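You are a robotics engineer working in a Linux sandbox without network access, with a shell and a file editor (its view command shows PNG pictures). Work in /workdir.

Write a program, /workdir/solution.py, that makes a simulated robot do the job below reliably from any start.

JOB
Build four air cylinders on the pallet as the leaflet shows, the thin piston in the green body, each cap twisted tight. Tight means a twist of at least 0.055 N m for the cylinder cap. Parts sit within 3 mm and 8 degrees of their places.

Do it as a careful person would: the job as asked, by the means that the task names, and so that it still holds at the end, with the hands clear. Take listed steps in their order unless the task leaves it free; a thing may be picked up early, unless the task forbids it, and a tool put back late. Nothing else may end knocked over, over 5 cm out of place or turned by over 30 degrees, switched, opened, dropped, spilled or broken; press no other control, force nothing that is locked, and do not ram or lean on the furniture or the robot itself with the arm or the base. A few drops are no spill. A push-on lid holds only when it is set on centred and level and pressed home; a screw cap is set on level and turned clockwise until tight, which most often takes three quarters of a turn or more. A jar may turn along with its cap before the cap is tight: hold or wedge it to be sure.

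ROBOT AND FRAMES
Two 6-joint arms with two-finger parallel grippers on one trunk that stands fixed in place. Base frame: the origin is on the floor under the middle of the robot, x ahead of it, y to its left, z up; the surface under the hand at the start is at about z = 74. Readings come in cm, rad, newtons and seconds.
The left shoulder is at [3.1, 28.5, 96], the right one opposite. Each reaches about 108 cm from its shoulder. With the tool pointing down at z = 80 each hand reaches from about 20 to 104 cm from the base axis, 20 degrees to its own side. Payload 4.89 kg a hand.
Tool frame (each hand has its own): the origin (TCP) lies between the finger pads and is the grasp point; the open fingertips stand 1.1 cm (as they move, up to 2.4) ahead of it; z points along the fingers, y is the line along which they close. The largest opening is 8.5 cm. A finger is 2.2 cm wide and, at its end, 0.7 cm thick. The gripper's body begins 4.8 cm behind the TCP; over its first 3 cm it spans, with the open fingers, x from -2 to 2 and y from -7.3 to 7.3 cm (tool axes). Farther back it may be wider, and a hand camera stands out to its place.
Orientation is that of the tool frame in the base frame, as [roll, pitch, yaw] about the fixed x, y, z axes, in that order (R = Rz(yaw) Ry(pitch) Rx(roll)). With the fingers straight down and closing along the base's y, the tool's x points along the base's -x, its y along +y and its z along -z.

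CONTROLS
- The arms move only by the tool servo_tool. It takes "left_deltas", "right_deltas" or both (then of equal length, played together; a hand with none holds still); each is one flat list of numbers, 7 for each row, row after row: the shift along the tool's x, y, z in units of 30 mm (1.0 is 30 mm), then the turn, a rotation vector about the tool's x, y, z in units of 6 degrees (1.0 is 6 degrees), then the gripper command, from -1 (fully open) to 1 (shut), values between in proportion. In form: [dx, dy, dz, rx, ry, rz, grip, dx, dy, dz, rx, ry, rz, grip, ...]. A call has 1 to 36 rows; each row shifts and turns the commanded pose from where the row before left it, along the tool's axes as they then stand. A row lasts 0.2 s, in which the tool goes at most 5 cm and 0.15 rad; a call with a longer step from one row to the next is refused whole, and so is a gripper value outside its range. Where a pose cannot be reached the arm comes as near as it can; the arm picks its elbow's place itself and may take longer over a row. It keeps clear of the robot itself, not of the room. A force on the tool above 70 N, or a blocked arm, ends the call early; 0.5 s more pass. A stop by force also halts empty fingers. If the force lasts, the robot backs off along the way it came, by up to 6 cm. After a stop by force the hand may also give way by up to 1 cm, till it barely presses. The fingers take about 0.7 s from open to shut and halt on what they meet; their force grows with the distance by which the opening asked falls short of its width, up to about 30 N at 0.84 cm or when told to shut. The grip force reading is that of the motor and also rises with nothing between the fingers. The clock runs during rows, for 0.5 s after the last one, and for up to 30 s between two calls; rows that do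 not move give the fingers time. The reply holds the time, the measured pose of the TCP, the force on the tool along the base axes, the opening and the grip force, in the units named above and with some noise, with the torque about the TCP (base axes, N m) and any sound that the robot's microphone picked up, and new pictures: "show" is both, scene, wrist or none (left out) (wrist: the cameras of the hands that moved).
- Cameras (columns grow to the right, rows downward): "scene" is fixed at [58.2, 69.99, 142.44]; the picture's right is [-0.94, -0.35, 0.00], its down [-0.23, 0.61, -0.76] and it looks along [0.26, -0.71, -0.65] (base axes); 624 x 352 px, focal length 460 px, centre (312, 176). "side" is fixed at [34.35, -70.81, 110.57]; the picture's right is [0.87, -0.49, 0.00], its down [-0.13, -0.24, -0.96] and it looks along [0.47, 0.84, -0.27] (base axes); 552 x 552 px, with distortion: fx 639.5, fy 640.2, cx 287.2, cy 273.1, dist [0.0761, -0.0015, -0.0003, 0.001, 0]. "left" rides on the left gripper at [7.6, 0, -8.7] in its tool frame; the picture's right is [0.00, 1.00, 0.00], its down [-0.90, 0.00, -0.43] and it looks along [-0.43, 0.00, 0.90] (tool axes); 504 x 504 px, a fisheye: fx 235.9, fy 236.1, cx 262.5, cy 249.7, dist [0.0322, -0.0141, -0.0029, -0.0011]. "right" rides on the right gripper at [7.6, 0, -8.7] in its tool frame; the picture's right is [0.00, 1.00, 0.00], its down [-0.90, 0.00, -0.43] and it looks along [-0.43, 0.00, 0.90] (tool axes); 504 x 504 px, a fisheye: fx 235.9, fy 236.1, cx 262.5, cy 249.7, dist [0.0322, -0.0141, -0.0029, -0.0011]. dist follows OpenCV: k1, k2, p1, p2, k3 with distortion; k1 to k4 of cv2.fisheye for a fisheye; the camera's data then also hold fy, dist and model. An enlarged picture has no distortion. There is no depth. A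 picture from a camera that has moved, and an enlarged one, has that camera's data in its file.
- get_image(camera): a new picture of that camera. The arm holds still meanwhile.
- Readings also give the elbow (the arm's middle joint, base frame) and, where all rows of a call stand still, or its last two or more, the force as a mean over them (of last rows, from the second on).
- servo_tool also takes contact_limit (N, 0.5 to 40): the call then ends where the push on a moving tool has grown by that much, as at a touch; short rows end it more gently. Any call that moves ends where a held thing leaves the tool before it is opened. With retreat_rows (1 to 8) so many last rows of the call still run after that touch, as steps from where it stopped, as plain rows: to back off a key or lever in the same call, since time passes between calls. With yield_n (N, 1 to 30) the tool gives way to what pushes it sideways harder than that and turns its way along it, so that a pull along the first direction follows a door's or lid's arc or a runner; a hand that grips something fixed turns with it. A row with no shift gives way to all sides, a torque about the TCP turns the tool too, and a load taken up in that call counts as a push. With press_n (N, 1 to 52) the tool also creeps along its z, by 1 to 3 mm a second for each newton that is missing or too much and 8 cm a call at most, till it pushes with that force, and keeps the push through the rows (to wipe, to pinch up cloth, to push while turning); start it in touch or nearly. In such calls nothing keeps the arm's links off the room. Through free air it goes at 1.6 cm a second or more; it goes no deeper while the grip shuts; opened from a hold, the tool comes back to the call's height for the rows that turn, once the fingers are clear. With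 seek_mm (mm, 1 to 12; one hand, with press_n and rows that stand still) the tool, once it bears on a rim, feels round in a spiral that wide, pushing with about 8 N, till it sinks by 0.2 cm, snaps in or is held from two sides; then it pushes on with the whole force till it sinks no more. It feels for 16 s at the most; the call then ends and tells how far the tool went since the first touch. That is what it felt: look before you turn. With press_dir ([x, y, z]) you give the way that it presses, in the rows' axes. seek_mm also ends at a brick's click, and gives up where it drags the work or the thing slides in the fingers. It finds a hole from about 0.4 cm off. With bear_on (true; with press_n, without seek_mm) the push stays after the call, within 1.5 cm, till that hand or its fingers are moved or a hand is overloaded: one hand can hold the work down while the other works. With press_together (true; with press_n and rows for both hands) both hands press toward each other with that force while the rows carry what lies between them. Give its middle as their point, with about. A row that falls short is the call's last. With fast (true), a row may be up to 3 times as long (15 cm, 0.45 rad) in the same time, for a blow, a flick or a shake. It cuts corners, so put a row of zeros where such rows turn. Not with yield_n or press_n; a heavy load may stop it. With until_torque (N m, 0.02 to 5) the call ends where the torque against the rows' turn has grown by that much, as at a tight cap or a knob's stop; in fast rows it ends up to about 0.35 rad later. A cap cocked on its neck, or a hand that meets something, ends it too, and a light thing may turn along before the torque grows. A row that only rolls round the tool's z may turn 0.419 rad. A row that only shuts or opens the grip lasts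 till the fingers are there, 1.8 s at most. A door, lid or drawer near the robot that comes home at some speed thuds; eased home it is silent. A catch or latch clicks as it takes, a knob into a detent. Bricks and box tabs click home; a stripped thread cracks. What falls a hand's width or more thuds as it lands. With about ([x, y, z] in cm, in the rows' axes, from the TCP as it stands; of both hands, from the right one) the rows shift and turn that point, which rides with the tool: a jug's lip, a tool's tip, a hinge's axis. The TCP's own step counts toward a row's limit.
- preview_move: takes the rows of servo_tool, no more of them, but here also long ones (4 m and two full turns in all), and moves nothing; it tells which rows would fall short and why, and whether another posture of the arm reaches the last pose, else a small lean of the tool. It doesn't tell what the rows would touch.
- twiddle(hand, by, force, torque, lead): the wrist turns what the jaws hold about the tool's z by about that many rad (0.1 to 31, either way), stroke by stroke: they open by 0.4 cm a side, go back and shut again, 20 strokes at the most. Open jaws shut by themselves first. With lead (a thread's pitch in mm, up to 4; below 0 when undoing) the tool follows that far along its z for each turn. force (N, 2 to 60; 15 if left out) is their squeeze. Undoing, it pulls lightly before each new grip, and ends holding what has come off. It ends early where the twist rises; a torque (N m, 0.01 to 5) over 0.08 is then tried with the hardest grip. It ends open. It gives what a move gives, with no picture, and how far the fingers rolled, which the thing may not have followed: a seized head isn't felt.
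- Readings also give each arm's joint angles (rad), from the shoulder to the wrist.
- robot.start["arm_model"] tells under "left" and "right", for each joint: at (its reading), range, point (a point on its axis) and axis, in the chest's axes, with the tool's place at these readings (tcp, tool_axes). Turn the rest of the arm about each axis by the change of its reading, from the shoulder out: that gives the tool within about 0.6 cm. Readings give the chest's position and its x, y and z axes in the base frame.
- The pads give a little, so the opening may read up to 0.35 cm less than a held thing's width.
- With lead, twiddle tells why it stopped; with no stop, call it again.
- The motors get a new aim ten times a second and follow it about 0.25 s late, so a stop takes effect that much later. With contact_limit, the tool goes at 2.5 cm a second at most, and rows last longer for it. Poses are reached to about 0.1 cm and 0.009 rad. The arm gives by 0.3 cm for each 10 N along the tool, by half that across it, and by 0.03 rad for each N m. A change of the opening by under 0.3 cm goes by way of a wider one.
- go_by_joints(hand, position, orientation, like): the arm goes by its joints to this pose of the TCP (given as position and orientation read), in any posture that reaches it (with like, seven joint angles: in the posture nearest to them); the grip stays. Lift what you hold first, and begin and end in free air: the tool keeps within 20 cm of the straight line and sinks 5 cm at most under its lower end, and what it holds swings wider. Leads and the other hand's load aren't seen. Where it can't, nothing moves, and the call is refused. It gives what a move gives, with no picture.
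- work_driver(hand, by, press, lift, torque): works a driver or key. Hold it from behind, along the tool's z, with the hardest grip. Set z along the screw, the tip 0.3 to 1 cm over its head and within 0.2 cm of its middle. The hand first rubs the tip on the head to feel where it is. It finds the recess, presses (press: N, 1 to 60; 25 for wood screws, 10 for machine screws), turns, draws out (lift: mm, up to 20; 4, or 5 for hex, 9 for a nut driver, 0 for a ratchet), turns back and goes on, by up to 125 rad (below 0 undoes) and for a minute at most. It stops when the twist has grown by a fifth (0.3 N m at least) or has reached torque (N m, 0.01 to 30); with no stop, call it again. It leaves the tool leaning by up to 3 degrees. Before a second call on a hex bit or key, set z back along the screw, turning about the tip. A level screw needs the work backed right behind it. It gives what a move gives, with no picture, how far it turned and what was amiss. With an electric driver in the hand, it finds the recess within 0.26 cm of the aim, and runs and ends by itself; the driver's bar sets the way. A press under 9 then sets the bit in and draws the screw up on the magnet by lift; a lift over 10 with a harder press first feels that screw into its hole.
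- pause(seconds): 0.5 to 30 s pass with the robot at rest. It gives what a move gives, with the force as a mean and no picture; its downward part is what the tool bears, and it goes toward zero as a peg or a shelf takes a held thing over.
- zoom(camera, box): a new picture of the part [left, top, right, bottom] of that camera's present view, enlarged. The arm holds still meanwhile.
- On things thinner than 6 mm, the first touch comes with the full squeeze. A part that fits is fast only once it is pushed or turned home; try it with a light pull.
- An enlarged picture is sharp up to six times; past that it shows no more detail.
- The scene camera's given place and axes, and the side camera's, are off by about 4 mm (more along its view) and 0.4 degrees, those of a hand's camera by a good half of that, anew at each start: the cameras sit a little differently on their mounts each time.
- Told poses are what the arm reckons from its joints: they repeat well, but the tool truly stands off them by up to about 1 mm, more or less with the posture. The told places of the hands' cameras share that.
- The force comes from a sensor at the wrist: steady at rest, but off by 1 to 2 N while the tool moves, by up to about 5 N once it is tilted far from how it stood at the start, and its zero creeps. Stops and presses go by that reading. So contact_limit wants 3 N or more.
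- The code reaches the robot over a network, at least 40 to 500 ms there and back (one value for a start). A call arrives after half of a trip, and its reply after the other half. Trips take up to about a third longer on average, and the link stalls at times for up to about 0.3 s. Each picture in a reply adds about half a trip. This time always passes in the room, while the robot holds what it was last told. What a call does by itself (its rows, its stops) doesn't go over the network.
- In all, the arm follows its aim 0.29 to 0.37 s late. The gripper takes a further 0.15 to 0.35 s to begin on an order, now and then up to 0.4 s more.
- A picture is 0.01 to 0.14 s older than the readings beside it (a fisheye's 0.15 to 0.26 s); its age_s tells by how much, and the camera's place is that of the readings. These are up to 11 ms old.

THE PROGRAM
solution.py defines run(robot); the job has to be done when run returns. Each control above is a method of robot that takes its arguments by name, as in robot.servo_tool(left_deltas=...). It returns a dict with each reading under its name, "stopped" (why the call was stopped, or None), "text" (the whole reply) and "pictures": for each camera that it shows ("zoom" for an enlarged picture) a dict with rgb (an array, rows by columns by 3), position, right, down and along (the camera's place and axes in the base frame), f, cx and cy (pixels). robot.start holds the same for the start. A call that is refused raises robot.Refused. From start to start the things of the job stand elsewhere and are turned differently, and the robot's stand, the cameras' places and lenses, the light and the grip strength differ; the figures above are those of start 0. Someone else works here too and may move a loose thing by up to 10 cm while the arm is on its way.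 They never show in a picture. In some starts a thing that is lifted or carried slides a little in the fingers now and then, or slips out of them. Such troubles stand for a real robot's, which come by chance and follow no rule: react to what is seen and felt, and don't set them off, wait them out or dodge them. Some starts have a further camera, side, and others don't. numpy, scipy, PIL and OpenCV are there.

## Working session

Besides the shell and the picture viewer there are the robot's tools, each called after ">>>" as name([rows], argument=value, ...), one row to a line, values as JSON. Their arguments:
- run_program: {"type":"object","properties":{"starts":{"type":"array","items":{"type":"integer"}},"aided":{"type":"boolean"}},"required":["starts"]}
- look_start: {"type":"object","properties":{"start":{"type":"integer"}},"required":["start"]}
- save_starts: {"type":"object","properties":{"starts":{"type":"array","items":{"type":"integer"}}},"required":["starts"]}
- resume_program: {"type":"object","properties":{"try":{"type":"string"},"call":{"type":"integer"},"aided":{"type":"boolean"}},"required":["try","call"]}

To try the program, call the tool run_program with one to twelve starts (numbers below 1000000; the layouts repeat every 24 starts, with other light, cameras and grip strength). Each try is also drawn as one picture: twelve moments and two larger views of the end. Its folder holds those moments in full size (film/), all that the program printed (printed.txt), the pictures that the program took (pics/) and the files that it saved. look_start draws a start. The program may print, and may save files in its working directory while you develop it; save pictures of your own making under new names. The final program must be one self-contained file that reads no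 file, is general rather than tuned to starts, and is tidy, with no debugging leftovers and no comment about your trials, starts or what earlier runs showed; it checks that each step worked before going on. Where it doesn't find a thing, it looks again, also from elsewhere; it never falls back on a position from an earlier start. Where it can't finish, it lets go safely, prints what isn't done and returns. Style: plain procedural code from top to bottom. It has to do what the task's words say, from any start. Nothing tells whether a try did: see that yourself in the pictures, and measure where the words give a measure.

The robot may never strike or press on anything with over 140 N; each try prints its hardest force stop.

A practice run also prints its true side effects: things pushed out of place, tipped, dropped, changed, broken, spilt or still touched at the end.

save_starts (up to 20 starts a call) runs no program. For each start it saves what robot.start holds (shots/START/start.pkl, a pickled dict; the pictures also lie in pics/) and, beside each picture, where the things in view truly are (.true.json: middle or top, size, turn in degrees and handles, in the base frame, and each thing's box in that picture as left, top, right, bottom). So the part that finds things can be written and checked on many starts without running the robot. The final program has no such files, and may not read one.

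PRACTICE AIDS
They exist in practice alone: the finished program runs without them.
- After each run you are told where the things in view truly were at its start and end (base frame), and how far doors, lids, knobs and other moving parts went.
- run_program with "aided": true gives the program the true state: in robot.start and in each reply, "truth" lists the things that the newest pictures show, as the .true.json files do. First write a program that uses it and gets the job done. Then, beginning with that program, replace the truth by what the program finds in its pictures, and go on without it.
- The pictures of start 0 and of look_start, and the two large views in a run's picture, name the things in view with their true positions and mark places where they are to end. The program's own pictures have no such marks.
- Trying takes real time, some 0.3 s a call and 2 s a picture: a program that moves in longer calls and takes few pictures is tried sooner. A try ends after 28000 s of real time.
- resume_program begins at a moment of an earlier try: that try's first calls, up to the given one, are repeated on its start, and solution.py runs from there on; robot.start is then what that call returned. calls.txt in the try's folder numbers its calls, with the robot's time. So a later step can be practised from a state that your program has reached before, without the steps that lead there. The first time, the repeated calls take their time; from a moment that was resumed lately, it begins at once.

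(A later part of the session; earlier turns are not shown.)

```bash
cd /workdir; cat dev/p3*.py dev/p4*.py
```

```text
class Trouble(Exception):
    """A step did not go as it should."""


def call(control, **arguments):
    """Use a control that moves or waits, and keep its readings."""
    state["now"] = getattr(state["robot"], control)(**arguments)
    return state["now"]


def reading(hand, name):
    return np.array(state["now"][f"{hand}_{name}"], float)


def tool_pose(hand):
    return reading(hand, "position"), Rotation.from_euler("xyz", reading(hand, "orientation")).as_matrix()


def tool_axes(yaw, tilt):
    """Fingers down with the camera toward the robot, then leant away from the camera and turned (degrees)."""
    return Rotation.from_euler("yz", [-tilt, yaw], degrees=True).as_matrix() @ np.diag([-1.0, 1.0, -1.0])


def yaw_and_tilt(axes):
    return np.degrees([np.arctan2(-axes[0, 1], axes[1, 1]), np.arctan2(-axes[2, 0], -axes[2, 2])])


def follow(hand, poses, settle=1, **options):
    """Send the tool through poses, one row each. Returns why it stopped early, or None."""
    rows = []
    position, axes = state["aim"][hand]
    for goal, goal_axes in poses + poses[-1:] * settle:
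        turn = Rotation.from_matrix(axes.T @ goal_axes).as_rotvec(degrees=True)
        rows.append([*(axes.T @ (goal - position) / 3), *(turn / 6), state["grip"][hand]])
        position, axes = goal, goal_axes
    for first in range(0, len(rows), 36):
        deltas = np.ravel(rows[first:first + 36]).tolist()
        reply = call("servo_tool", show="none", **{f"{hand}_deltas": deltas}, **options)
        stopped = reply["stopped"] or ("out of reach" if "out of reach" in reply["text"] else None)
        if stopped:
            break
    if stopped or "press_n" in options:
        position, axes = tool_pose(hand)
    if "press_n" in options:
        position = position - axes @ (GIVE * (axes.T @ reading(hand, "ft_force")))
    state["aim"][hand] = (position, axes)
    return stopped


def line(start, goal, step=4.0, turn=0.13):
    """Poses along the straight way between two poses."""
    rotation = Rotation.from_matrix(start[1].T @ goal[1]).as_rotvec()
    count = int(np.ceil(max(1, np.linalg.norm(goal[0] - start[0]) / step, np.linalg.norm(rotation) / turn)))
    return [(start[0] + t * (goal[0] - start[0]), start[1] @ Rotation.from_rotvec(t * rotation).as_matrix())
            for t in np.arange(1, count + 1) / count]


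def glide(hand, poses, **options):
    """Follow poses through free air and check the arrival. The tracked aim is drawn toward the measured pose."""
    stopped = follow(hand, poses, **options)
    (goal, goal_axes), (stands, axes) = poses[-1], tool_pose(hand)
    off = Rotation.from_matrix(goal_axes.T @ axes).as_rotvec()
    if stopped or np.linalg.norm(stands - goal) > 0.6 or np.linalg.norm(off) > 0.04:
        state["aim"][hand] = (stands, axes)
        note("glide failed", hand, stopped, goal, stands, off, extra(state["now"]))
        raise Trouble(f"the {hand} hand did not arrive ({stopped or 'off its aim'})")
    state["aim"][hand] = (goal + 0.4 * (stands - goal), goal_axes @ Rotation.from_rotvec(0.4 * off).as_matrix())


def move(hand, position, axes=None, step=4.0):
    aim = state["aim"][hand]
    glide(hand, line(aim, (position, aim[1] if axes is None else axes), step))


def rise(hand, by):
    """Go straight up, and go on where the call ends because the fingers leave what they touched."""
    goal = (tool_pose(hand)[0] + by * UP, state["aim"][hand][1])
    for _ in range(3):
        stopped = follow(hand, line(state["aim"][hand], goal, 1.0))
        if not stopped and np.linalg.norm(tool_pose(hand)[0] - goal[0]) < 0.3:
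            break
        state["aim"][hand] = tool_pose(hand)


def lower(hand, by, step=0.15, limit=4):
    """Go slowly straight down. Returns whether something was touched on the way."""
    position, axes = state["aim"][hand]
    return bool(follow(hand, line((position, axes), (position - by * UP, axes), step), contact_limit=limit))


def downward(hand):
    """The way in the tool's axes along which a press pushes straight down, allowing for how the arm gives."""
    return unit(GIVE * -state["aim"][hand][1][2]).tolist()


def set_gap(hand, gap):
    grip = float(np.clip(1 - 2 * gap / 8.5, -1, 1))
    if grip != state["grip"][hand]:
        state["grip"][hand] = grip
        follow(hand, [state["aim"][hand]], settle=3)
    return float(reading(hand, "finger_gap"))


def look(hand, point, radius):
    """An enlarged picture from a hand's camera of all that lies within radius of a point."""
    position, axes = tool_pose(hand)
    place, mount = state["mount"][hand]
    eye, camera = position + axes @ place, axes @ mount
    lens = state["lens"][hand]
    q = (point - eye) @ camera
    angle = np.arctan2(np.hypot(q[0], q[1]), q[2])
    bent = angle * np.polyval([*lens["dist"][::-1], 1], angle ** 2)
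    half = np.clip(lens["f"] * np.arcsin(min(0.9, radius / np.linalg.norm(q))), 32, 200)
    middle = np.clip(lens["f"] * bent * unit(q[:2]) + [lens["cx"], lens["cy"]], half, 503 - half)
    box = np.rint([*(middle - half), *(middle + half)]).astype(int).tolist()
    picture = state["robot"].zoom(camera=hand, box=box)["pictures"]["zoom"]
    view = {"rgb": picture["rgb"].astype(np.float32), "eye": eye, "axes": camera, "f": picture["f"],
            "centre": np.array([picture["cx"], picture["cy"]]), "gap": float(reading(hand, "finger_gap"))}
    view["hidden"] = finger_mask(view, position, axes, view["gap"])
    return view


def calibrate(hand):
    """Find how the hand's camera sits on its mount from the edges of the finger pads."""
    views = []
    for gap, radius in ((5, 3.85), (2, 2.45)):
        set_gap(hand, gap)
        position, axes = tool_pose(hand)
        view = look(hand, position, radius)
        del view["hidden"]
        views.append({**view, "eye": axes.T @ (view["eye"] - position), "axes": axes.T @ view["axes"]})
    place, mount, found = mount_from_fingers(views)
    note("calib", hand, place - CAMERA_PLACE, found)
    if found > 0.6:
        state["mount"][hand] = (place, mount)
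    return found > 0.6


def begin(robot):
    state.update(robot=robot, now=robot.start, aim={}, grip={}, mount={}, lens={}, held=None, hand=None, trouble=None,
                 parts=[], pallet=None, fixed=np.zeros((0, 4)),
                 pockets=[{"seat": seat, "wanted": wanted, "contents": [], "tight": False} for seat, wanted in POCKETS])
    for hand in SIDES:
        state["aim"][hand] = tool_pose(hand)
        state["grip"][hand] = -1.0
        state["mount"][hand] = (CAMERA_PLACE, CAMERA_AXES)
        state["lens"][hand] = robot.get_image(camera=hand)["pictures"][hand]


def top_view(view, height):
    """A picture redrawn on a level plane, on the grid MAP_X by MAP_Y, and where it is valid."""
    points = np.dstack(np.broadcast_arrays(MAP_X[:, None], MAP_Y[None, :], height))
    pixels = project(view, points).astype(np.float32)
    rgb = cv2.remap(view["rgb"], pixels, None, cv2.INTER_LINEAR, borderMode=cv2.BORDER_REPLICATE)
    hidden = cv2.remap(view["hidden"], pixels, None, cv2.INTER_NEAREST, borderValue=255)
    return rgb, hidden == 0


def disc(outer, inner=-1.0):
    """A kernel that takes the mean over a disc or a ring."""
    r = np.hypot(*np.meshgrid(*[np.arange(-int(outer / CELL), int(outer / CELL) + 1) * CELL] * 2))
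    kernel = ((r <= outer) & (r > inner)).astype(np.float32)
    return kernel / kernel.sum()


def spots(view, kind, ground):
    """Places on a level where something of a part's colour and size stands out: (contrast, foot)."""
    height, radius, colour = PARTS[kind]
    rgb, valid = top_view(view, ground + (0.4 if "piston" in kind else 0.8 * height))
    brightness = np.maximum(rgb.mean(axis=2), 25)
    if colour == "pale":
        tint = ndimage.gaussian_gradient_magnitude(np.log(brightness), 0.8) * 2.5
    else:
        tint = CHANNELS[colour](*cv2.split(rgb)) / brightness
    coloured = np.clip((tint - LEAST_TINT[colour]) / 0.25, 0, 1)
    inside = cv2.filter2D(coloured, -1, disc(radius, 0.9 if "body" in kind else -1))
    contrast = inside - 1.5 * cv2.filter2D(coloured, -1, disc(radius + 1.3, radius + 0.4))
    valid = ndimage.minimum_filter(valid, int(2 * radius / CELL) + 3)
    peaks = valid & (contrast == ndimage.maximum_filter(contrast, int(3 / CELL))) & (contrast > 0.15)
    return [(contrast[i, j], np.array([MAP_X[i], MAP_Y[j], ground])) for i, j in np.argwhere(peaks)]


def middle_of(part):
    return part["foot"] + PARTS[part["kind"]][0] / 2 * part["axes"][:, 2]


def parts_at(place, parts, margin):
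    return [p for p in parts if np.linalg.norm((middle_of(p) - place)[:2]) < PARTS[p["kind"]][1] + margin]


def on_leaflet(place):
    return np.hypot(*(state["leaflets"][:, :2] - place[:2]).T).min() < 1


def find_parts(views, kind):
    """The parts of a kind that stand on the table apart from the known ones, the surest first."""
    found = []
    for contrast, foot, view in sorted([(*s, v) for v in views for s in spots(v, kind, TABLE)], key=lambda s: -s[0]):
        if parts_at(foot, state["parts"] + found, 0.9) or on_leaflet(foot) or on_pallet(foot, 0):
            continue
        foot, axes, share = fit_part([view], kind, foot, np.eye(3), 0.6, UPRIGHT)
        if share > (0.3 if kind == "spring" else 0.6):
            found.append({"kind": kind, "foot": foot, "axes": axes, "score": share + contrast})
    return sorted(found, key=lambda p: -p["score"])


def foot_in(pocket, layer):
    """Where the foot of a layer's part stands once it is in its pocket."""
    levels = (0, BORE_FLOOR, BORE_FLOOR + PISTON_HEAD, PARTS[pocket["wanted"][0]][0] - CAP_SKIRT)
    return pocket["place"] + (levels[layer] - POCKET_DEPTH) * UP


def without_known(view, kind):
    """A copy of a view in which the known parts of a kind's colour, loose or built in, are painted over."""
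    known = [(p["kind"], p["foot"], p["axes"]) for p in state["parts"]]
    known += [(built, foot_in(p, layer), np.eye(3)) for p in state["pockets"] for layer, built in enumerate(p["contents"])]
    rgb, ground = view["rgb"].copy(), np.median(view["rgb"], axis=(0, 1)).tolist()
    for other, foot, axes in known:
        for radius, *ends in cylinders(other) * (PARTS[other][2] == PARTS[kind][2]):
            outline = foot + np.vstack([ring("", radius + 0.2, z)[1] for z in ends]) @ axes.T
            if np.all((outline - view["eye"]) @ view["axes"][:, 2] > 1):
                cv2.fillConvexPoly(rgb, cv2.convexHull(np.rint(project(view, outline)).astype(np.int32)), ground)
    return {"rgb": rgb, **{name: view[name] for name in ("eye", "axes", "f", "centre", "hidden")}}


def likely_places(views, kind, near):
    """Places on the table or the pallet where a part that went astray near a point may lie, the likeliest first."""
    rated, places = [], []
    for view, ground in product([without_known(view, kind) for view in views], (TABLE, PALLET_TOP)):
        for contrast, place in spots(view, kind, ground):
            crossing = place + (view["eye"] - place) * (PALLET_TOP + 1 - ground) / (view["eye"][2] - ground)
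            if on_pallet(crossing, 0) == (ground > TABLE) and not on_leaflet(place):
                filled = any(p["contents"] and np.linalg.norm(p["place"] - place) < 2.5 for p in state["pockets"])
                taken = filled or bool(parts_at(place, state["parts"], 0.9))
                rated.append((contrast - 0.015 * np.linalg.norm((place - near)[:2]) - 0.4 * taken, place))
    for _, place in sorted(rated, key=lambda r: -r[0]):
        if all(np.linalg.norm(place - p) > 2.2 for p in places):
            places.append(place)
    return places


def on_pallet(points, margin):
    position, axes = state["pallet"]
    return np.all(np.abs((points[..., :2] - position[:2]) @ axes[:2, :2]) < np.add([6.1, 8.8], margin), axis=-1)


def plan_view(views, height):
    """All pictures merged on a level plane, as a view from far above."""
    total, weight = 0.0, 1e-6
    for view in views:
        rgb, valid = top_view(view, height)
        share = np.minimum(ndimage.distance_transform_edt(valid), 40)[..., None] * view["f"] ** 2
        total, weight = total + rgb * share, weight + share
    return {"rgb": (total / weight).astype(np.float32), "eye": np.array([MAP_X[0], MAP_Y[0], height + 1000]),
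            "axes": np.array([[0, 1, 0], [1, 0, 0], [0, 0, -1.0]]), "f": 1000 / CELL, "centre": np.zeros(2)}


def find_pallet(plan):
    """The middle of the pallet's plate, its axes and the share of its edges found; near its last place if known."""
    middle, axes = state["pallet"] or (np.array([84, 6, PALLET_TOP]), np.eye(3))
    shifts, most = (grid(0.4, 11, 11, 0), 48) if state["pallet"] else (grid(0.6, 15, 26, 0), 90)
    tries = [(*best_shift(plan, pallet_model, middle, axes @ turned(a), shifts, 0.5), a)
             for a in np.radians(np.arange(-most, most, 6))]
    position, _, angle = max(tries, key=lambda t: t[1])
    spread = (1, 1, 1e-4, 1e-5, 1e-5, 0.1)
    return fit_model([plan], pallet_model, position, axes @ turned(angle), spread, (6, 4, 2.5, 2))


def table_edge(views, beyond):
    """The y of the table's left edge, which is the first long line along x to the left of beyond."""
    for view in views:
        rgb, valid = top_view(view, TABLE)
        slope = ndimage.gaussian_filter(np.log(rgb + 10), (2, 1.5, 0), order=(0, 1, 0))
        rows = (MAP_X > 66) & (MAP_X < 82)
        line_strength = np.linalg.norm(np.median(slope[rows], axis=0), axis=1)
        lines = (line_strength > 0.01) & valid[rows].all(axis=0) & (MAP_Y > beyond) & (MAP_Y < beyond + 30)
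        if lines.any():
            return MAP_Y[np.argmax(lines)]
    return beyond + 2


def as_posts(top):
    """A map of heights as upright posts 1 cm apart: x, y, radius, top."""
    top = ndimage.maximum_filter(top, 5)[2::8, 2::8]
    i, j = np.nonzero(top > 0)
    return np.column_stack([MAP_X[2::8][i], MAP_Y[2::8][j], np.full(len(i), 0.55), top[i, j]])


def find_leaflets(views):
    """The leaflets, which lean back from where warm paper begins behind the pallet, as posts."""
    middle = state["pallet"][0]
    rgb = plan_view(views, TABLE)["rgb"] + 5
    warmth = cv2.blur(np.log(rgb[..., 0] / rgb[..., 2]), (5, 3))
    change = np.roll(warmth, -4, axis=0) - np.roll(warmth, 4, axis=0)
    edge = (change > 0.14) & (change < 0.6) & (np.abs(MAP_X - middle[0] - 12) < 5)[:, None]
    edge = ndimage.binary_opening(edge, np.ones((2, 40)))
    starts = np.where(edge.any(axis=0), MAP_X[np.argmax(edge, axis=0)] + 0.3, np.inf)
    behind = np.abs(MAP_Y - middle[1]) < 14
    starts[behind] = np.minimum(starts[behind], min(starts[np.abs(MAP_Y - middle[1]) < 20].min(), middle[0] + 11))
    depth = MAP_X[:, None] - np.where(starts < ndimage.minimum_filter(starts, 160) + 2.5, starts, np.inf)
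    return as_posts(np.where((depth > 0.3) & (depth < 17), np.minimum(TABLE + 1.96 * depth, 100.5), 0))


def find_others(views):
    """The cabinet beside the table and the things of the next workplace, as posts."""
    points = np.dstack(np.meshgrid(MAP_X, MAP_Y, indexing="ij"))
    middle = state["pallet"][0]
    thing, seen = np.all(points < [middle[0] + 8, middle[1] - 12], axis=2), False
    for part in state["parts"]:
        thing &= np.linalg.norm(points - middle_of(part)[:2], axis=2) > PARTS[part["kind"]][1] + 1.0
    for view in views:
        rgb, valid = top_view(view, TABLE)
        shade = np.log(rgb + 5)
        ground = ndimage.median_filter(shade[::8, ::8], (13, 13, 1)).repeat(8, axis=0).repeat(8, axis=1)
        tape = ndimage.maximum_filter(CHANNELS["yellow"](*cv2.split(rgb)) > 0.3 * rgb.mean(axis=2), 7)
        thing &= ndimage.grey_closing((np.abs(shade - ground).max(axis=2) > 0.2) & ~tape, 13) | ~valid
        seen = seen | valid
    top = np.where(ndimage.grey_opening(thing & seen & (points[..., 0] > 62), 10), TABLE + 8.3, 0)
    edge = table_edge(views, max([middle[1] + 12] + [p["foot"][1] + 2.5 for p in state["parts"]]))
    return as_posts(np.where(np.abs(points[..., 1] - edge - 12.8) < 9, 90.7, top))
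```

```bash
cd /workdir; cat dev/p5*.py dev/p7*.py
```

```text
def hand_spheres(gap):
    """The hand as spheres in the tool frame: x, y, z, radius."""
    tip, half = tip_depth(gap), gap / 2
    finger = [(half + 0.35, tip - 0.4, 0.4), (half + 0.35, tip - 1.5, 0.4), (half + 0.9, tip - 2.8, 0.6),
              (half + 1.6, tip - 4.3, 1.0), (half + 2.2, tip - 5.4, 1.2), (5.6, -7.5, 1.6)]
    return [(x, s * y, z, r) for y, z, r in finger for x in (-0.7, 0.7) for s in (-1, 1)] + HAND_BODY


def obstacles(spare=None):
    """All that stands in the way, as posts. What stands at the point spare is left out, and the pallet under it."""
    things = [(*middle_of(p)[:2], PARTS[p["kind"]][1] + 0.4 * (1 - abs(p["axes"][2, 2])),
               middle_of(p)[2] + extent(p["kind"], p["axes"][2])) for p in state["parts"]]
    things += [(*p["place"][:2], 2.0, PALLET_TOP + 2.4) for p in state["pockets"] if p["contents"]]
    things = [t for t in things if spare is None or np.hypot(t[0] - spare[0], t[1] - spare[1]) > 1]
    if state["pallet"] and (spare is None or not on_pallet(spare, 0)):
        position, axes = state["pallet"]
        things += [(*p[:2], 0.7, PALLET_TOP) for p in position + grid(0.9, 5.5, 8.2, 0) @ axes.T]
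    return np.vstack([state["fixed"], *things])


def clearance(centres, radius, posts):
    """How far balls stay from the posts and, unless they are as small as the fingers, from the table."""
    low, high = centres.min(axis=0) - radius - 5, centres.max(axis=0) + radius + 5
    near = posts[np.all((posts[:, :2] > low[:2]) & (posts[:, :2] < high[:2]), axis=1) & (posts[:, 3] > low[2])]
    aside = np.maximum(np.linalg.norm(centres[:, None, :2] - near[:, :2], axis=2) - near[:, 2], 0)
    above = np.maximum(centres[:, 2:] - near[:, 3], 0)
    least = np.hypot(aside, above).min(axis=1, initial=99)
    return (np.minimum(least, centres[:, 2] - TABLE) if radius > 1.5 else least) - radius


def room(hand, poses, spheres, posts):
    """For each pose, how far (up to 3 cm) hand and arm stay from the posts and the arm from its limits.

    What the arm lacks counts threefold, since only the hand feels a touch.
    """
    positions, axes = (np.array(v) for v in zip(*poses))
    side = SIDES[hand]
    shoulder = np.array([6, 42 * side, 96])
    wrist = positions - 24.2 * axes[:, :, 2] - shoulder
    heading = np.arctan2(wrist[:, 1], wrist[:, 0]) + side * np.arcsin(13.4 / np.hypot(wrist[:, 0], wrist[:, 1]))
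    outward = side * np.column_stack([-np.sin(heading), np.cos(heading), 0 * heading])
    across = np.cross(axes[:, :, 2], side * outward)
    wrist += 13.4 * outward - 10 * unit(across)
    stretch = np.linalg.norm(wrist, axis=1)
    bend = np.sqrt(np.maximum(40.85 ** 2 - stretch ** 2 / 4, 0))
    elbow = 0.52 * wrist + bend[:, None] * unit(np.cross(wrist, side * outward))
    roll = np.arccos(np.clip(-np.sum(unit(across) * axes[:, :, 0], axis=1), -1, 1))
    arm = np.min([STRETCH - stretch, 20 * (3.0 - roll), 20 * (np.linalg.norm(across, axis=1) - 0.3),
                  *(clearance(shoulder + wrist - d * outward, 6.5, posts) for d in (0.7, 7.4, 13.4)),
                  *(clearance(shoulder + wrist + t * (elbow - wrist), 5, posts) for t in (0.2, 0.4, 0.6, 0.8))], axis=0)
    gripper = [clearance(positions + axes @ s[:3], s[3], posts) for s in np.array(spheres)]
    return np.min([arm, 3 * arm, *gripper], axis=0, initial=3)


def tip_pose(tip, yaw, tilt, gap):
    """The tool's pose with a point between its fingertips, the nearer to their lower corners the more it leans."""
    axes = tool_axes(yaw, tilt)
    return tip - axes @ [np.clip(0.02 * tilt, -0.9, 0.9), 0, tip_depth(gap)], axes


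def best_yaw(hand, tip, tilt, gap, sweep=0):
    """The yaw that leaves the most room at a point and above it, also when turned on by sweep: (room, yaw)."""
    yaws = np.arange(-120 - sweep, 121, 5)
    poses = [tip_pose(tip + up * UP, yaw + turn, tilt, gap)
             for yaw in yaws for up in (0, HOVER) for turn in {0, sweep / 2, sweep}]
    rooms = room(hand, poses, hand_spheres(gap), obstacles(tip)).reshape(len(yaws), -1).min(axis=1)
    best = np.argmax(np.minimum(rooms, 1.5) - 0.002 * np.abs(yaws + sweep / 2))
    return min(rooms[best], 1.5), yaws[best]


def grip_height(kind):
    return PARTS[kind][0] - GRIPS[family(kind)][1]


def mouth_of(pocket):
    """The middle of the opening that takes a pocket's next part."""
    height = PARTS[pocket["wanted"][0]][0] - POCKET_DEPTH if pocket["contents"] else 0
    return np.array([*pocket["place"][:2], PALLET_TOP + height])


def plan_carry(kind, start, goal, steepest):
    """The hand and lean that best serve a part at both places: (room, hand, tilt, first yaw, second yaw)."""
    plans, gap = [], 2 * PARTS[kind][1] + 1.2
    for hand in SIDES:
        for tilt in np.arange(0, steepest + 1, 2.5):
            first, yaw = best_yaw(hand, start + grip_height(kind) * UP, tilt, gap)
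            second, end_yaw = best_yaw(hand, goal + grip_height(kind) * UP, tilt, gap, -25 * (kind == "cap"))
            least = min(first, second)
            merit = least + 0.2 * (first + second) - 0.02 * tilt + 0.002 * SIDES[hand] * (start[1] + goal[1])
            plans.append((merit, (least, hand, tilt, yaw, end_yaw)))
            if least >= 1.5:
                break
    return max(plans, key=lambda plan: plan[0])[1]


def free_spot(y=0):
    """A free place on the table before the pallet, near a given y; both hands reach the middle."""
    middle, posts = state["pallet"][0], obstacles()
    places = np.array([middle[0] - 13, middle[1], TABLE]) + grid(1.0, 3, 22, 0)
    apart = (np.linalg.norm(places[:, None, :2] - posts[:, :2], axis=2) - posts[:, 2]).min(axis=1)
    return places[np.argmax(np.minimum(apart, 6) - 0.05 * np.abs(places[:, 1] - y))]


def grip_pose(part, yaw, tilt):
    """How the fingers take a part by its widest piece, however it lies: the pose, the width, how much they cover."""
    kind, axis, axes = part["kind"], part["axes"][:, 2], tool_axes(yaw, tilt)
    x, y, z = axes.T
    _, low, high = cylinders(kind)[0]
    point = part["foot"] + (low + high) / 2 * axis
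    point = point + y * ((middle_of(part) - point) @ y)
    point = point - x * np.clip(0.04 * tilt * abs(axis[2]) - 0.45 * (x @ axis), -0.9, 0.9)
    width = extent(kind, y @ part["axes"]) + extent(kind, -y @ part["axes"])
    ground = middle_of(part)[2] - extent(kind, -part["axes"][2])
    depth = min(0.6, (point[2] - 1.1 * abs(x[2]) - ground - 0.12) / -z[2])
    return point + (depth - tip_depth(width)) * z, axes, width, depth + abs(axis @ z) * (high - low) / 2


def plan_righting(part):
    """The grip, and the way of setting down, that leave a fallen part most nearly upright.

    Returns the room that is left, the hand, the grip's pose and width, and the place, yaw and tilt to set down with.
    """
    kind, axis, tilts, plans = part["kind"], part["axes"][:, 2], range(-65, 36, 5), []
    foot, axes = end_for_end(kind, part["foot"], part["axes"])
    either_way = [part] + [{"kind": kind, "foot": foot, "axes": axes}] * (kind == "spring")
    yaws = np.degrees(np.arctan2(axis[1], axis[0])) + np.arange(0, 360, 90 if abs(axis[2]) < 0.9 else 30)
    places, posts = [free_spot(y) for y in (-12, 0, 12)], obstacles(middle_of(part))
    for hand in SIDES:
        ends = [max(((*best_yaw(hand, spot + 0.3 * UP, tilt, 2 * PARTS[kind][1] + 1), tilt, spot) for spot in places),
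                    key=lambda end: end[0]) for tilt in tilts]
        for lying, yaw, tilt in product(either_way, yaws, tilts):
            position, axes, width, cover = grip_pose(lying, yaw, tilt)
            if cover < 0.12:
                continue
            poses = [(position + up * UP, axes) for up in (0, HOVER)]
            first = room(hand, poses, hand_spheres(width + 1.2), posts).min()
            for second, end_yaw, end_tilt, spot in ends:
                lean = np.arccos(np.clip(tool_axes(0, end_tilt)[2] @ axes.T @ lying["axes"][:, 2], -1, 1))
                safety = min(first, 0.4) + min(second, 0.8) + min(cover, 0.42)
                merit = 2 * safety - lean - 0.004 * (abs(tilt) + abs(end_tilt))
                plans.append((merit, (min(first, second), hand, (position, axes), width, (spot, end_yaw, end_tilt))))
    return max(plans, key=lambda plan: plan[0])[1]


def plan_hover(point, gap, sweep=0):
    """The best way to stand over a point and to turn there by sweep: (room, yaw, hand, tilt)."""
    plans = [(*best_yaw(hand, point, tilt, gap, sweep), hand, tilt) for hand in SIDES for tilt in range(0, 36, 5)]
    return max(plans, key=lambda p: p[0] - 0.03 * p[3] + 0.2 * (p[2] == state["hand"]))


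def ways(start, goal):
    """Ways between two poses at carrying height: the plainest first, then drawn back, upright or turning round."""
    (yaw, tilt), (end_yaw, end_tilt) = yaw_and_tilt(start[1]), yaw_and_tilt(goal[1])
    shortest = (end_yaw - yaw + 180) % 360 - 180
    for turn, lean, (limit, level) in product((shortest, shortest - np.copysign(360, shortest)), (1, 0),
                                              ((120, 0), (86, 0), (78, 0), (70, 8))):
        first, last = (np.array([min(p[0], limit), p[1], max(p[2], CARRY_HEIGHT + level)]) for p in (start[0], goal[0]))
        middle = [(first + t * (last - first), tool_axes(yaw + t * turn, lean * (tilt + t * (end_tilt - tilt))))
                  for t in np.linspace(0, 1, 2 + int(abs(turn) / 40))]
        stops = [start, (first, start[1]), *middle[lean:len(middle) - lean], (last, goal[1]), goal]
        yield [pose for a, b in zip(stops, stops[1:]) for pose in line(a, b, 3.0)]


def travel(hand, position, axes):
    """Go to a pose by the first way that leaves room enough; where the best one is tight, slowly and feeling."""
    start, gap, posts = state["aim"][hand], float(reading(hand, "finger_gap")), obstacles()
    spheres = hand_spheres(gap) + [(0, 0, tip_depth(gap), gap / 2)] * bool(state["held"])
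    at_start, at_goal = room(hand, [start, (position, axes)], spheres, posts)
    best = (-np.inf, None)
    for poses in ways(start, (position, axes)):
        least = room(hand, poses, spheres, posts).min()
        if least > best[0] + 0.1:
            best = (least, poses)
        if least > min(at_start, at_goal, 1.0) - 0.1:
            break
    note("  travel", hand, position.round(1), np.array([best[0], at_start, at_goal]).round(1)) if best[0] < 0.4 else None
    if best[0] < min(at_start - 0.3, LEAST_ROOM):
        raise Trouble(f"the {hand} hand has no clear way")
    glide(hand, best[1], **({"contact_limit": 10} if best[0] < 0.1 else {}))


def park(hand):
    travel(hand, np.array([52, 36 * SIDES[hand], 104.0]), tool_axes(0, 0))


def use(hand):
    """Make way for a hand: the one that worked before it goes aside."""
    if state["hand"] not in (hand, None):
        park(state["hand"])
    state["hand"] = hand


def hover(point, gap, sweep=0):
    """Bring the better placed hand over a point. Returns that hand."""
    _, yaw, hand, tilt = plan_hover(point, gap, sweep)
    note("hover", point.round(1), "%.1f" % _, yaw, hand, tilt)
    use(hand)
    set_gap(hand, gap)
    travel(hand, *tip_pose(point + HOVER * UP, yaw, tilt, gap))
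    return hand


def prepare():
    """Calibrate both hand cameras, each before another background if need be, and survey the table."""
    for hand in SIDES:
        use(hand)
        for y in (20, 12, 28):
            travel(hand, np.array([60, y * SIDES[hand], 102.0]), tool_axes(0, 0))
            if calibrate(hand):
                break
        else:
            print(f"The {hand} camera could not be calibrated; its given place is used.")
    survey()


def withdraw():
    """Let go of anything still held and take the hand out of the way."""
    try:
        if state["trouble"] is not None:
            recover()
        park(state["hand"])
    except (Trouble, state["robot"].Refused) as trouble:
        print(f"Not done: clearing the hands, as {trouble}.")


def report():
    for number, pocket in enumerate(state["pockets"], 1):
        left = pocket["wanted"][len(pocket["contents"]):] + ("tightening",) * (not pocket["tight"])
        print(f"Cylinder {number} ({pocket['wanted'][0]}): " + (f"not done: {', '.join(left)}." if left else "done."))


def run(robot):
    begin(robot)
    if persist(prepare):
        for layer, pocket in product(range(4), sorted(state["pockets"], key=lambda p: -p["place"][1])):
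            if len(pocket["contents"]) == layer and persist(add_part, pocket, layer) and layer == 3:
                pocket["tight"] = persist(tighten, pocket)
    note("", snap("end"))
    withdraw()
    report()
```

```bash
cd /workdir; cat dev/p6*.py
```

```text
def overview(ys):
    """Pictures of the table from above, two from each of these places along it."""
    views = []
    for y in ys:
        hand = "left" if y > 0 else "right"
        use(hand)
        set_gap(hand, 8.5)
        axes = tool_axes(0, 5)
        travel(hand, np.array([76, y, 114]) - axes @ CAMERA_PLACE, axes)
        views += [look(hand, np.array([x, y, TABLE]), 15) for x in (70, 93)]
    note("overview", ys, [save(v, "tile") and 0 for v in views][0])
    return views


def locate_pallet(views):
    """Find the pallet and so its pockets; its label tells at first which way round it stands. Returns whether found."""
    plan = plan_view(views, PALLET_TOP)
    position, axes, share = find_pallet(plan)
    note("pallet", position, "%.2f" % share)
    if share < 0.45:
        return False
    if not state["pallet"]:
        label = [*LABEL[:2], 0] + grid(0.1, 0.5, 2.3, 0)
        contrasts = [contrast_at(plan, position + label @ (axes @ turned(a)).T) for a in (0, np.pi)]
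        if max(contrasts) < 2 * min(contrasts):
            return False
        axes = axes @ turned(np.pi * np.argmax(contrasts))
    state["pallet"] = (position, axes)
    for pocket in state["pockets"]:
        pocket["place"] = position + axes @ [*pocket["seat"], 0]
    return True


def missing(kind):
    """How many parts of a kind are still needed beyond those whose places are known."""
    needed = sum(p["wanted"][len(p["contents"]):].count(kind) for p in state["pockets"])
    return needed - sum(p["kind"] == kind for p in state["parts"])


def viewpoints(place):
    """Up to two points, well apart, from which a hand can look at a place."""
    chosen = []
    for up, back, aside in product((6, 14), (0, 4, 8, 12), (-7, 7, 0, -12, 12)):
        point = place + [-back, aside, up]
        if len(chosen) < 2 and all(np.linalg.norm(point - c) > 9 for c in chosen) and plan_hover(point, 2.3)[0] > 0.5:
            chosen.append(point)
    return chosen


def find_fallen(views, kind, place):
    """The part of a kind that close views show near a place, unless it is a known one or has dropped into its place."""
    rests = np.array([*place[:2], PALLET_TOP - 0.8]) + grid(0.25, 3.25, 3.25, 2) * [1, 1, 1.62]
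    foot, axes, share = fit_fallen([without_known(view, kind) for view in views], kind, rests)
    home = any(kind in p["wanted"][:len(p["contents"]) + 1] and np.linalg.norm((foot - p["place"])[:2]) < 0.35
               and foot[2] < mouth_of(p)[2] - 0.2 for p in state["pockets"])
    note("EXAMINE", kind, place.round(1), (foot + PARTS[kind][0] / 2 * axes[:, 2]).round(2), axes[:, 2].round(2), "%.2f" % share, "home" * home)
    if home or share < (0.42 if kind == "spring" else 0.55):
        return None
    return {"kind": kind, "foot": foot, "axes": axes}


def examine(kind, place):
    """Look from two sides for a part that lies near a place in any way, and add it to the known ones."""
    views = [look(hover(point, 2.3), place + UP, 6.5) for point in viewpoints(place)]
    note("", [save({**v, "kind": kind, "place": place}, "stray") and 0 for v in views] and "", end="")
    part = find_fallen(views, kind, place) if views else None
    if part:
        state["parts"].append(part)
    return part


def survey(near=None):
    """Find the pallet, the parts still needed and the obstacles; look again from elsewhere for what is missing.

    near: where something went wrong. Every part that has moved since the last survey is then looked at closely.
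    """
    views, known, located = [], state["parts"], False
    for ys in ((38, 14, -10, -32), (-42, -21, 6, 26, 46)):
        views += overview(ys)
        if not locate_pallet(views):
            continue
        state["leaflets"], state["parts"], located = find_leaflets(views), [], True
        for kind in filter(missing, PARTS):
            same = [p for p in known if p["kind"] == kind and p["axes"][2, 2] > 0.99]
            found = [p for p in find_parts(views, kind) if near is None or parts_at(p["foot"], same, 0)]
            state["parts"] += found[:missing(kind)]
        state["fixed"] = np.vstack([state["leaflets"], find_others(views)])
        note("parts", " ".join("%s(%.0f,%.0f)" % (p["kind"][:4], *p["foot"][:2]) for p in state["parts"]))
        for kind in filter(missing, PARTS):
            for place in likely_places(views, kind, state["pallet"][0] if near is None else near)[:missing(kind) + 4]:
                if examine(kind, place) and not missing(kind):
                    break
            state["fixed"] = np.vstack([state["leaflets"], find_others(views)])
        if not any(map(missing, PARTS)):
            break
    if not located:
        raise Trouble("the pallet was not found")


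def forget(part):
    state["parts"] = [p for p in state["parts"] if p is not part]


def grasp(hand, part, width, tolerance):
    """Shut the fingers on a part and lift it."""
    position, axes = tool_pose(hand)
    gap = set_gap(hand, max(width - 1.0, 0))
    note("  gap", gap, width, reading(hand, "gripper_force"))
    if abs(gap - width) > tolerance:
        raise Trouble(f"the fingers missed the {part['kind']}")
    state["held"] = {"kind": part["kind"], "gap": gap, "foot": axes.T @ (part["foot"] - position) * [1, 0, 1],
                     "axes": axes.T @ part["axes"]}
    move(hand, position + HOVER * UP, step=1.2)


def pick(hand, part, yaw, tilt):
    """Take a part that stands upright."""
    kind, foot = part["kind"], part["foot"]
    ground = foot[2] if foot[2] > TABLE + 0.3 else TABLE
    height, radius, _ = PARTS[kind]
    width = GRIPS[family(kind)][0]
    lift = grip_height(kind) * UP
    set_gap(hand, 2 * radius + 1.2)
    travel(hand, *tip_pose(foot + lift + HOVER * UP, yaw, tilt, width))
    forget(part)
    for reach, above in ((1.0, height - lift[2] + 1.0), (0.2, 0.0)):
        view = look(hand, foot + 0.7 * height * UP, radius + reach + 0.9)
        foot, _, share = fit_part([view], kind, foot, np.eye(3), reach, (1, 1, 0.1, 1e-4, 1e-4))
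        note("  see", kind, foot, "%.2f" % share, save(view, "pick") and "")
        foot[2] = ground
        if share < LEAST_SHARE[family(kind)]:
            raise Trouble(f"the {kind} is not where it was")
        aim, goal = state["aim"][hand], tip_pose(foot + lift + above * UP, yaw, tilt, width)
        if follow(hand, line(aim, goal, 0.5 if above else 0.3), contact_limit=4):
            note("  touch", tool_pose(hand)[0] - goal[0], reading(hand, "ft_force"))
            if np.linalg.norm(tool_pose(hand)[0] - goal[0]) > 0.2:
                raise Trouble(f"the hand touched something on its way to the {kind}")
    grasp(hand, {"kind": kind, "foot": foot, "axes": np.eye(3)}, width, 0.25)


def held_foot(hand):
    position, axes = tool_pose(hand)
    return position + axes @ state["held"]["foot"]


def see_held(hand, view):
    """Measure how the part sits in the fingers, and hide it in the picture."""
    held = state["held"]
    height, radius, _ = PARTS[held["kind"]]
    position, axes = tool_pose(hand)
    foot, upright, share = fit_part([view], held["kind"], held_foot(hand), axes @ held["axes"], 0.2,
                                    (0.15, 0.1, 0.15, 0.03, 0.03))
    note("  held", foot - held_foot(hand), np.degrees(upright[:2, 2]).round(1), "%.2f" % share, "gap", view["gap"], end="")
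    if share < LEAST_SHARE[family(held["kind"])] or upright[2, 2] < np.cos(0.055):
        raise Trouble(f"the {held['kind']} does not sit right in the fingers")
    held.update(foot=axes.T @ (foot - position), axes=axes.T @ upright)
    top = 0.45 if "piston" in held["kind"] else height
    outline = foot + np.vstack([ring("", radius + 0.06, z)[1] for z in (-0.03, top)]) @ upright.T
    cv2.fillConvexPoly(view["hidden"], cv2.convexHull(np.rint(project(view, outline)).astype(np.int32)), 255)


def see_mouth(view, pocket, reach):
    """Measure the middle of the opening that takes a pocket's next part."""
    mouth, spread = mouth_of(pocket), (1, 1, 0.05, 1e-4, 1e-4)
    if pocket["contents"]:
        height = PARTS[pocket["wanted"][0]][0] * UP
        place, _, share = fit_part([view], pocket["wanted"][0], mouth - height, np.eye(3), reach, spread)
        place = place + height
    else:
        place, _ = best_shift(view, pocket_model, mouth, np.eye(3), grid(0.04, reach, reach, 0), 0.04)
        place, _, share = fit_model([view], pocket_model, place, np.eye(3), [*spread, 1e-4])
    note("  mouth", place - mouth, "%.2f" % share)
    if share < 0.4:
        raise Trouble("the pocket is not where it was")
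    pocket["place"] = np.array([*place[:2], PALLET_TOP])
    return place


def bring_over(hand, point):
    """Bring the foot of the held part down to a point, each time by the same way, so that the arm's error repeats."""
    goal, axes = state["aim"][hand][0] + point - held_foot(hand), state["aim"][hand][1]
    way = np.array([[-0.3, -0.3, 0.5]] * 2 + [[0, 0, 0.5]] * 2 + [[0, 0, 0.25], [0, 0, 0]])
    for gain in (1.0, 0.6, 0.6):
        poses = line(state["aim"][hand], (goal + 0.5 * UP, axes), 0.8) + [(goal + shift, axes) for shift in way]
        if follow(hand, poses, settle=0):
            raise Trouble("the hand was stopped over the pocket")
        miss = held_foot(hand) - point
        note("  miss", miss, end="")
        if np.linalg.norm(miss[:2]) < 0.03:
            break
        goal = goal - gain * miss


def let_go(hand):
    set_gap(hand, float(reading(hand, "finger_gap")) + 1.0)
    state["held"] = None
    rise(hand, HOVER)


def sink(hand, mouth, least, most):
    """Lower the held part into an opening; if it meets the rim, push, then feel round. Returns whether it went in."""
    bring_over(hand, mouth + 0.15 * UP)
    lower(hand, most + 0.15)
    note("\n  sunk", held_foot(hand) - mouth, reading(hand, "ft_force"))
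    for push in ({"press_n": 4}, {"press_n": 7, "seek_mm": 3}):
        if mouth[2] - held_foot(hand)[2] < least:
            follow(hand, [state["aim"][hand]], settle=3, press_dir=downward(hand), **push)
            note("  sought", push, held_foot(hand) - mouth, reading(hand, "ft_force"), extra(state["now"]))
    return mouth[2] - held_foot(hand)[2] > least


def is_seated(hand, pocket, layer):
    """Look whether the part of a layer sits in its place in a pocket, and the body under it in its own."""
    body, kind = pocket["wanted"][0], pocket["wanted"][layer]
    view = look(hand, pocket["place"] + (PARTS[body][0] - POCKET_DEPTH) * UP, 3.2)
    note("", save(view, "done") and "", end="")
    outermost, foot = (kind, foot_in(pocket, layer)) if kind == "cap" else (body, foot_in(pocket, 0))
    place, axes, share = fit_part([view], outermost, foot, np.eye(3), 0.6, (1, 1, 0.5, 0.05, 0.05))
    note("  seated", place - foot, np.degrees(axes[:2, 2]).round(1), "%.2f" % share)
    if share < 0.45 or axes[2, 2] < np.cos(0.05) or not -0.15 < place[2] - foot[2] < 0.22:
        return False
    pocket["place"] = np.array([*place[:2], PALLET_TOP])
    if kind in (body, "cap"):
        return True
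    foot = place + foot_in(pocket, layer) - foot_in(pocket, 0)
    spins = np.arange(16) * np.pi / 8 if kind == "spring" else [0]
    score = max(best_shift(view, top_model(kind), foot, turned(a), grid(0.04, 0.3, 0.3, 0), 0.04)[1] for a in spins)
    note("  top %.2f" % score)
    return score > 0.38


def insert(hand, pocket, yaw, tilt):
    """Put the held part into a pocket or into the body there."""
    kind = state["held"]["kind"]
    least, most = {"body": (POCKET_DEPTH - 0.2, POCKET_DEPTH + 0.3), "cap": (CAP_SKIRT - 0.2, CAP_SKIRT + 0.3)}.get(
        family(kind), (0.4, grip_height(kind) + 0.2))
    axes = tool_axes(yaw, tilt)
    travel(hand, mouth_of(pocket) + HOVER * UP - axes @ state["held"]["foot"], axes)
    for attempt in range(4):
        view = look(hand, (mouth_of(pocket) + held_foot(hand)) / 2 + 0.5 * UP, 3.2 if attempt else 4.2)
        note("", save(view, "ins") and "", end="")
        see_held(hand, view)
        mouth = see_mouth(view, pocket, 0.25 if attempt else 0.9)
        if attempt and sink(hand, mouth, least, most):
            break
        move(hand, state["aim"][hand][0] + mouth + (2.2 if kind == "cap" else 0.8) * UP - held_foot(hand), step=1.0)
    else:
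        raise Trouble(f"the {kind} would not go in")
    if kind == "cap":
        bear(hand, mouth_of(pocket), 6)
        bear(hand, mouth_of(pocket), 6, 25)
    elif family(kind) != "body":
        rise(hand, 0.1)
    let_go(hand)
    if not is_seated(hand, pocket, len(pocket["contents"])):
        raise Trouble(f"the {kind} is not seen in its place")
    pocket["contents"].append(kind)


def set_down(hand, spot, yaw, tilt):
    """Lower the held part until it touches the table, and let it go. Returns where its foot then was."""
    axes = tool_axes(yaw, tilt)
    travel(hand, spot + 7 * UP - axes @ state["held"]["foot"], axes)
    if not lower(hand, 4.5, 0.4):
        lower(hand, 3.5)
    foot = held_foot(hand)
    note("  set down", foot, reading(hand, "finger_gap"))
    let_go(hand)
    return np.array([*foot[:2], TABLE])


def stand_up(part):
    """Turn a fallen part over in the fingers and set it on the table. Returns it as it then lies."""
    kind = part["kind"]
    least, hand, (position, axes), width, setting = plan_righting(part)
    note("RIGHT", kind, middle_of(part).round(1), "room %.1f" % least, hand, yaw_and_tilt(axes).round(0), "width %.2f" % width, setting, "t", state["now"]["time"])
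    if least < LEAST_ROOM:
        raise Trouble(f"the fallen {kind} cannot be reached")
    use(hand)
    set_gap(hand, width + 1.2)
    travel(hand, position + HOVER * UP, axes)
    forget(part)
    lower(hand, HOVER, 0.25)
    if tool_pose(hand)[0][2] > position[2] + 0.7:
        raise Trouble(f"the hand touched something on its way to the {kind}")
    grasp(hand, part, width, 0.4)
    part = examine(kind, set_down(hand, *setting))
    if part is None:
        raise Trouble(f"the {kind} is not where it was set down")
    return part


def load_on(hand, point):
    """The force on the tool (N), and last the torque on it about the upright through a point (N m)."""
    force, lever = reading(hand, "ft_force"), (tool_pose(hand)[0] - point) / 100
    return np.append(force, (reading(hand, "ft_torque") + np.cross(lever, force))[2])


def bear(hand, middle, force, degrees=0, ease=0):
    """Press straight down, shifted by ease, and turn clockwise about the upright through middle."""
    aim, axes = state["aim"][hand]
    turns = [turned(-a) for a in np.linspace(0, np.radians(degrees), max(int(degrees / 2.5), 4) + 1)[1:]]
    poses = [(middle + turn @ (aim + ease - middle), turn @ axes) for turn in turns]
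    follow(hand, poses, settle=0, press_n=force, press_dir=downward(hand))
    note("  bear", force, degrees, tool_pose(hand)[0].round(2), load_on(hand, middle), reading(hand, "finger_gap"), state["now"]["stopped"] or "")


def tighten(pocket):
    """Turn a cap home with the fingertips on its top: their push keeps the body from turning along."""
    hand = hover(mouth_of(pocket) + CAP_RISE * UP, 2.3, -60)
    if not is_seated(hand, pocket, 3):
        raise Trouble("the cap is not seen in its place")
    top, axes = mouth_of(pocket) + CAP_RISE * UP, state["aim"][hand][1]
    move(hand, top + 0.7 * UP - axes @ [1.1 * (axes[2, 0] < -0.05), 0, tip_depth(2.3)], step=1.5)
    zero = np.mean([load_on(hand, top) for _ in range(3) if call("pause", seconds=0.5)], axis=0)
    if not lower(hand, 1.2):
        raise Trouble("the fingertips found no cap")
    note("  zero", zero, "touch", tool_pose(hand)[0] + axes @ [1.1 * (axes[2, 0] < -0.05), 0, tip_depth(2.3)] - top)
    twists, tight, level = [], False, tool_pose(hand)[0][2]
    for force, degrees in ((18, 0), (33, 0), (46, 0), (46, 25)) + ((46, 8.75),) * 4:
        bear(hand, top, force, degrees, GIVE[0] * (load_on(hand, top) - zero)[:3] * [1, 1, 0])
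        twists.append((load_on(hand, top) - zero)[3])
        tight = len(twists) > 5 and sum(twist - twists[2] > TWIST for twist in twists[3:]) > 1
        if tight or tool_pose(hand)[0][2] < level - 0.3:
            break
    rise(hand, HOVER)
    note("  twists", np.array(twists))
    if not tight:
        raise Trouble("the cap did not come tight")
    if not is_seated(hand, pocket, 3):
        raise Trouble("the cap is not seen in its place")


def add_part(pocket, layer):
    """Fetch a part and put it in, by way of the table where it has fallen over or no one hand serves both places."""
    kind = pocket["wanted"][layer]
    if missing(kind) and is_seated(hover(mouth_of(pocket), 8.5), pocket, layer):
        return pocket["contents"].append(kind)
    parts = sorted((p for p in state["parts"] if p["kind"] == kind), key=lambda p: -p["foot"][1])
    if not parts:
        raise Trouble(f"no {kind} was found")
    part = next((p for p in parts if plan_carry(kind, p["foot"], free_spot(), 40)[0] >= LEAST_ROOM), parts[0])
    for _ in range(5):
        if part["axes"][2, 2] < 0.99:
            part = stand_up(part)
            continue
        plan, spot = plan_carry(kind, part["foot"], mouth_of(pocket), 22.5), None
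        if plan[0] < 0.8:
            detour = plan_carry(kind, part["foot"], free_spot(), 40)
            if min(detour[0], plan_carry(kind, free_spot(), mouth_of(pocket), 22.5)[0]) > plan[0] + 0.3:
                plan, spot = detour, free_spot()
        least, hand, tilt, yaw, end_yaw = plan
        note("ADD", kind, part["foot"][:2].round(1), "->", mouth_of(pocket)[:2].round(1), "room %.1f" % least, hand, "tilt", tilt, "yaws", yaw, end_yaw, "via", spot, "t", state["now"]["time"])
        if least < LEAST_ROOM:
            raise Trouble(f"the {kind} cannot be reached")
        use(hand)
        pick(hand, part, yaw, tilt)
        if spot is None:
            return insert(hand, pocket, end_yaw, tilt)
        part = {"kind": kind, "foot": set_down(hand, spot, end_yaw, tilt), "axes": np.eye(3)}
        state["parts"].append(part)
    raise Trouble(f"the {kind} cannot be brought to its pocket")


def recover():
    """After a failed step: go up, and set what the hand still holds on the table."""
    hand, held = state["hand"], state["held"]
    if not held or abs(reading(hand, "finger_gap") - held["gap"]) > 0.3:
        state["held"] = None
        set_gap(hand, max(float(reading(hand, "finger_gap")), 5.2))
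    rise(hand, max(0, CARRY_HEIGHT - 2 - tool_pose(hand)[0][2]))
    if state["held"]:
        spot, tilt = free_spot(), yaw_and_tilt(state["aim"][hand][1])[1]
        set_down(hand, spot, best_yaw(hand, spot + UP, tilt, 5.2)[1], tilt)


def persist(step, *arguments):
    """Do a step; after trouble look at the whole table anew and try it again. Returns whether it was done."""
    for _ in range(6):
        try:
            if state["trouble"] is not None:
                recover()
                survey(state["trouble"])
                state["trouble"] = None
            step(*arguments)
            return True
        except (Trouble, state["robot"].Refused) as trouble:
            print(f"Trouble: {trouble}.")
            note("", snap("trouble"), "t", state["now"]["time"], tool_pose(state["hand"])[0])
            state["trouble"] = tool_pose(state["hand"])[0] if state["trouble"] is None else state["trouble"]
    return False
```

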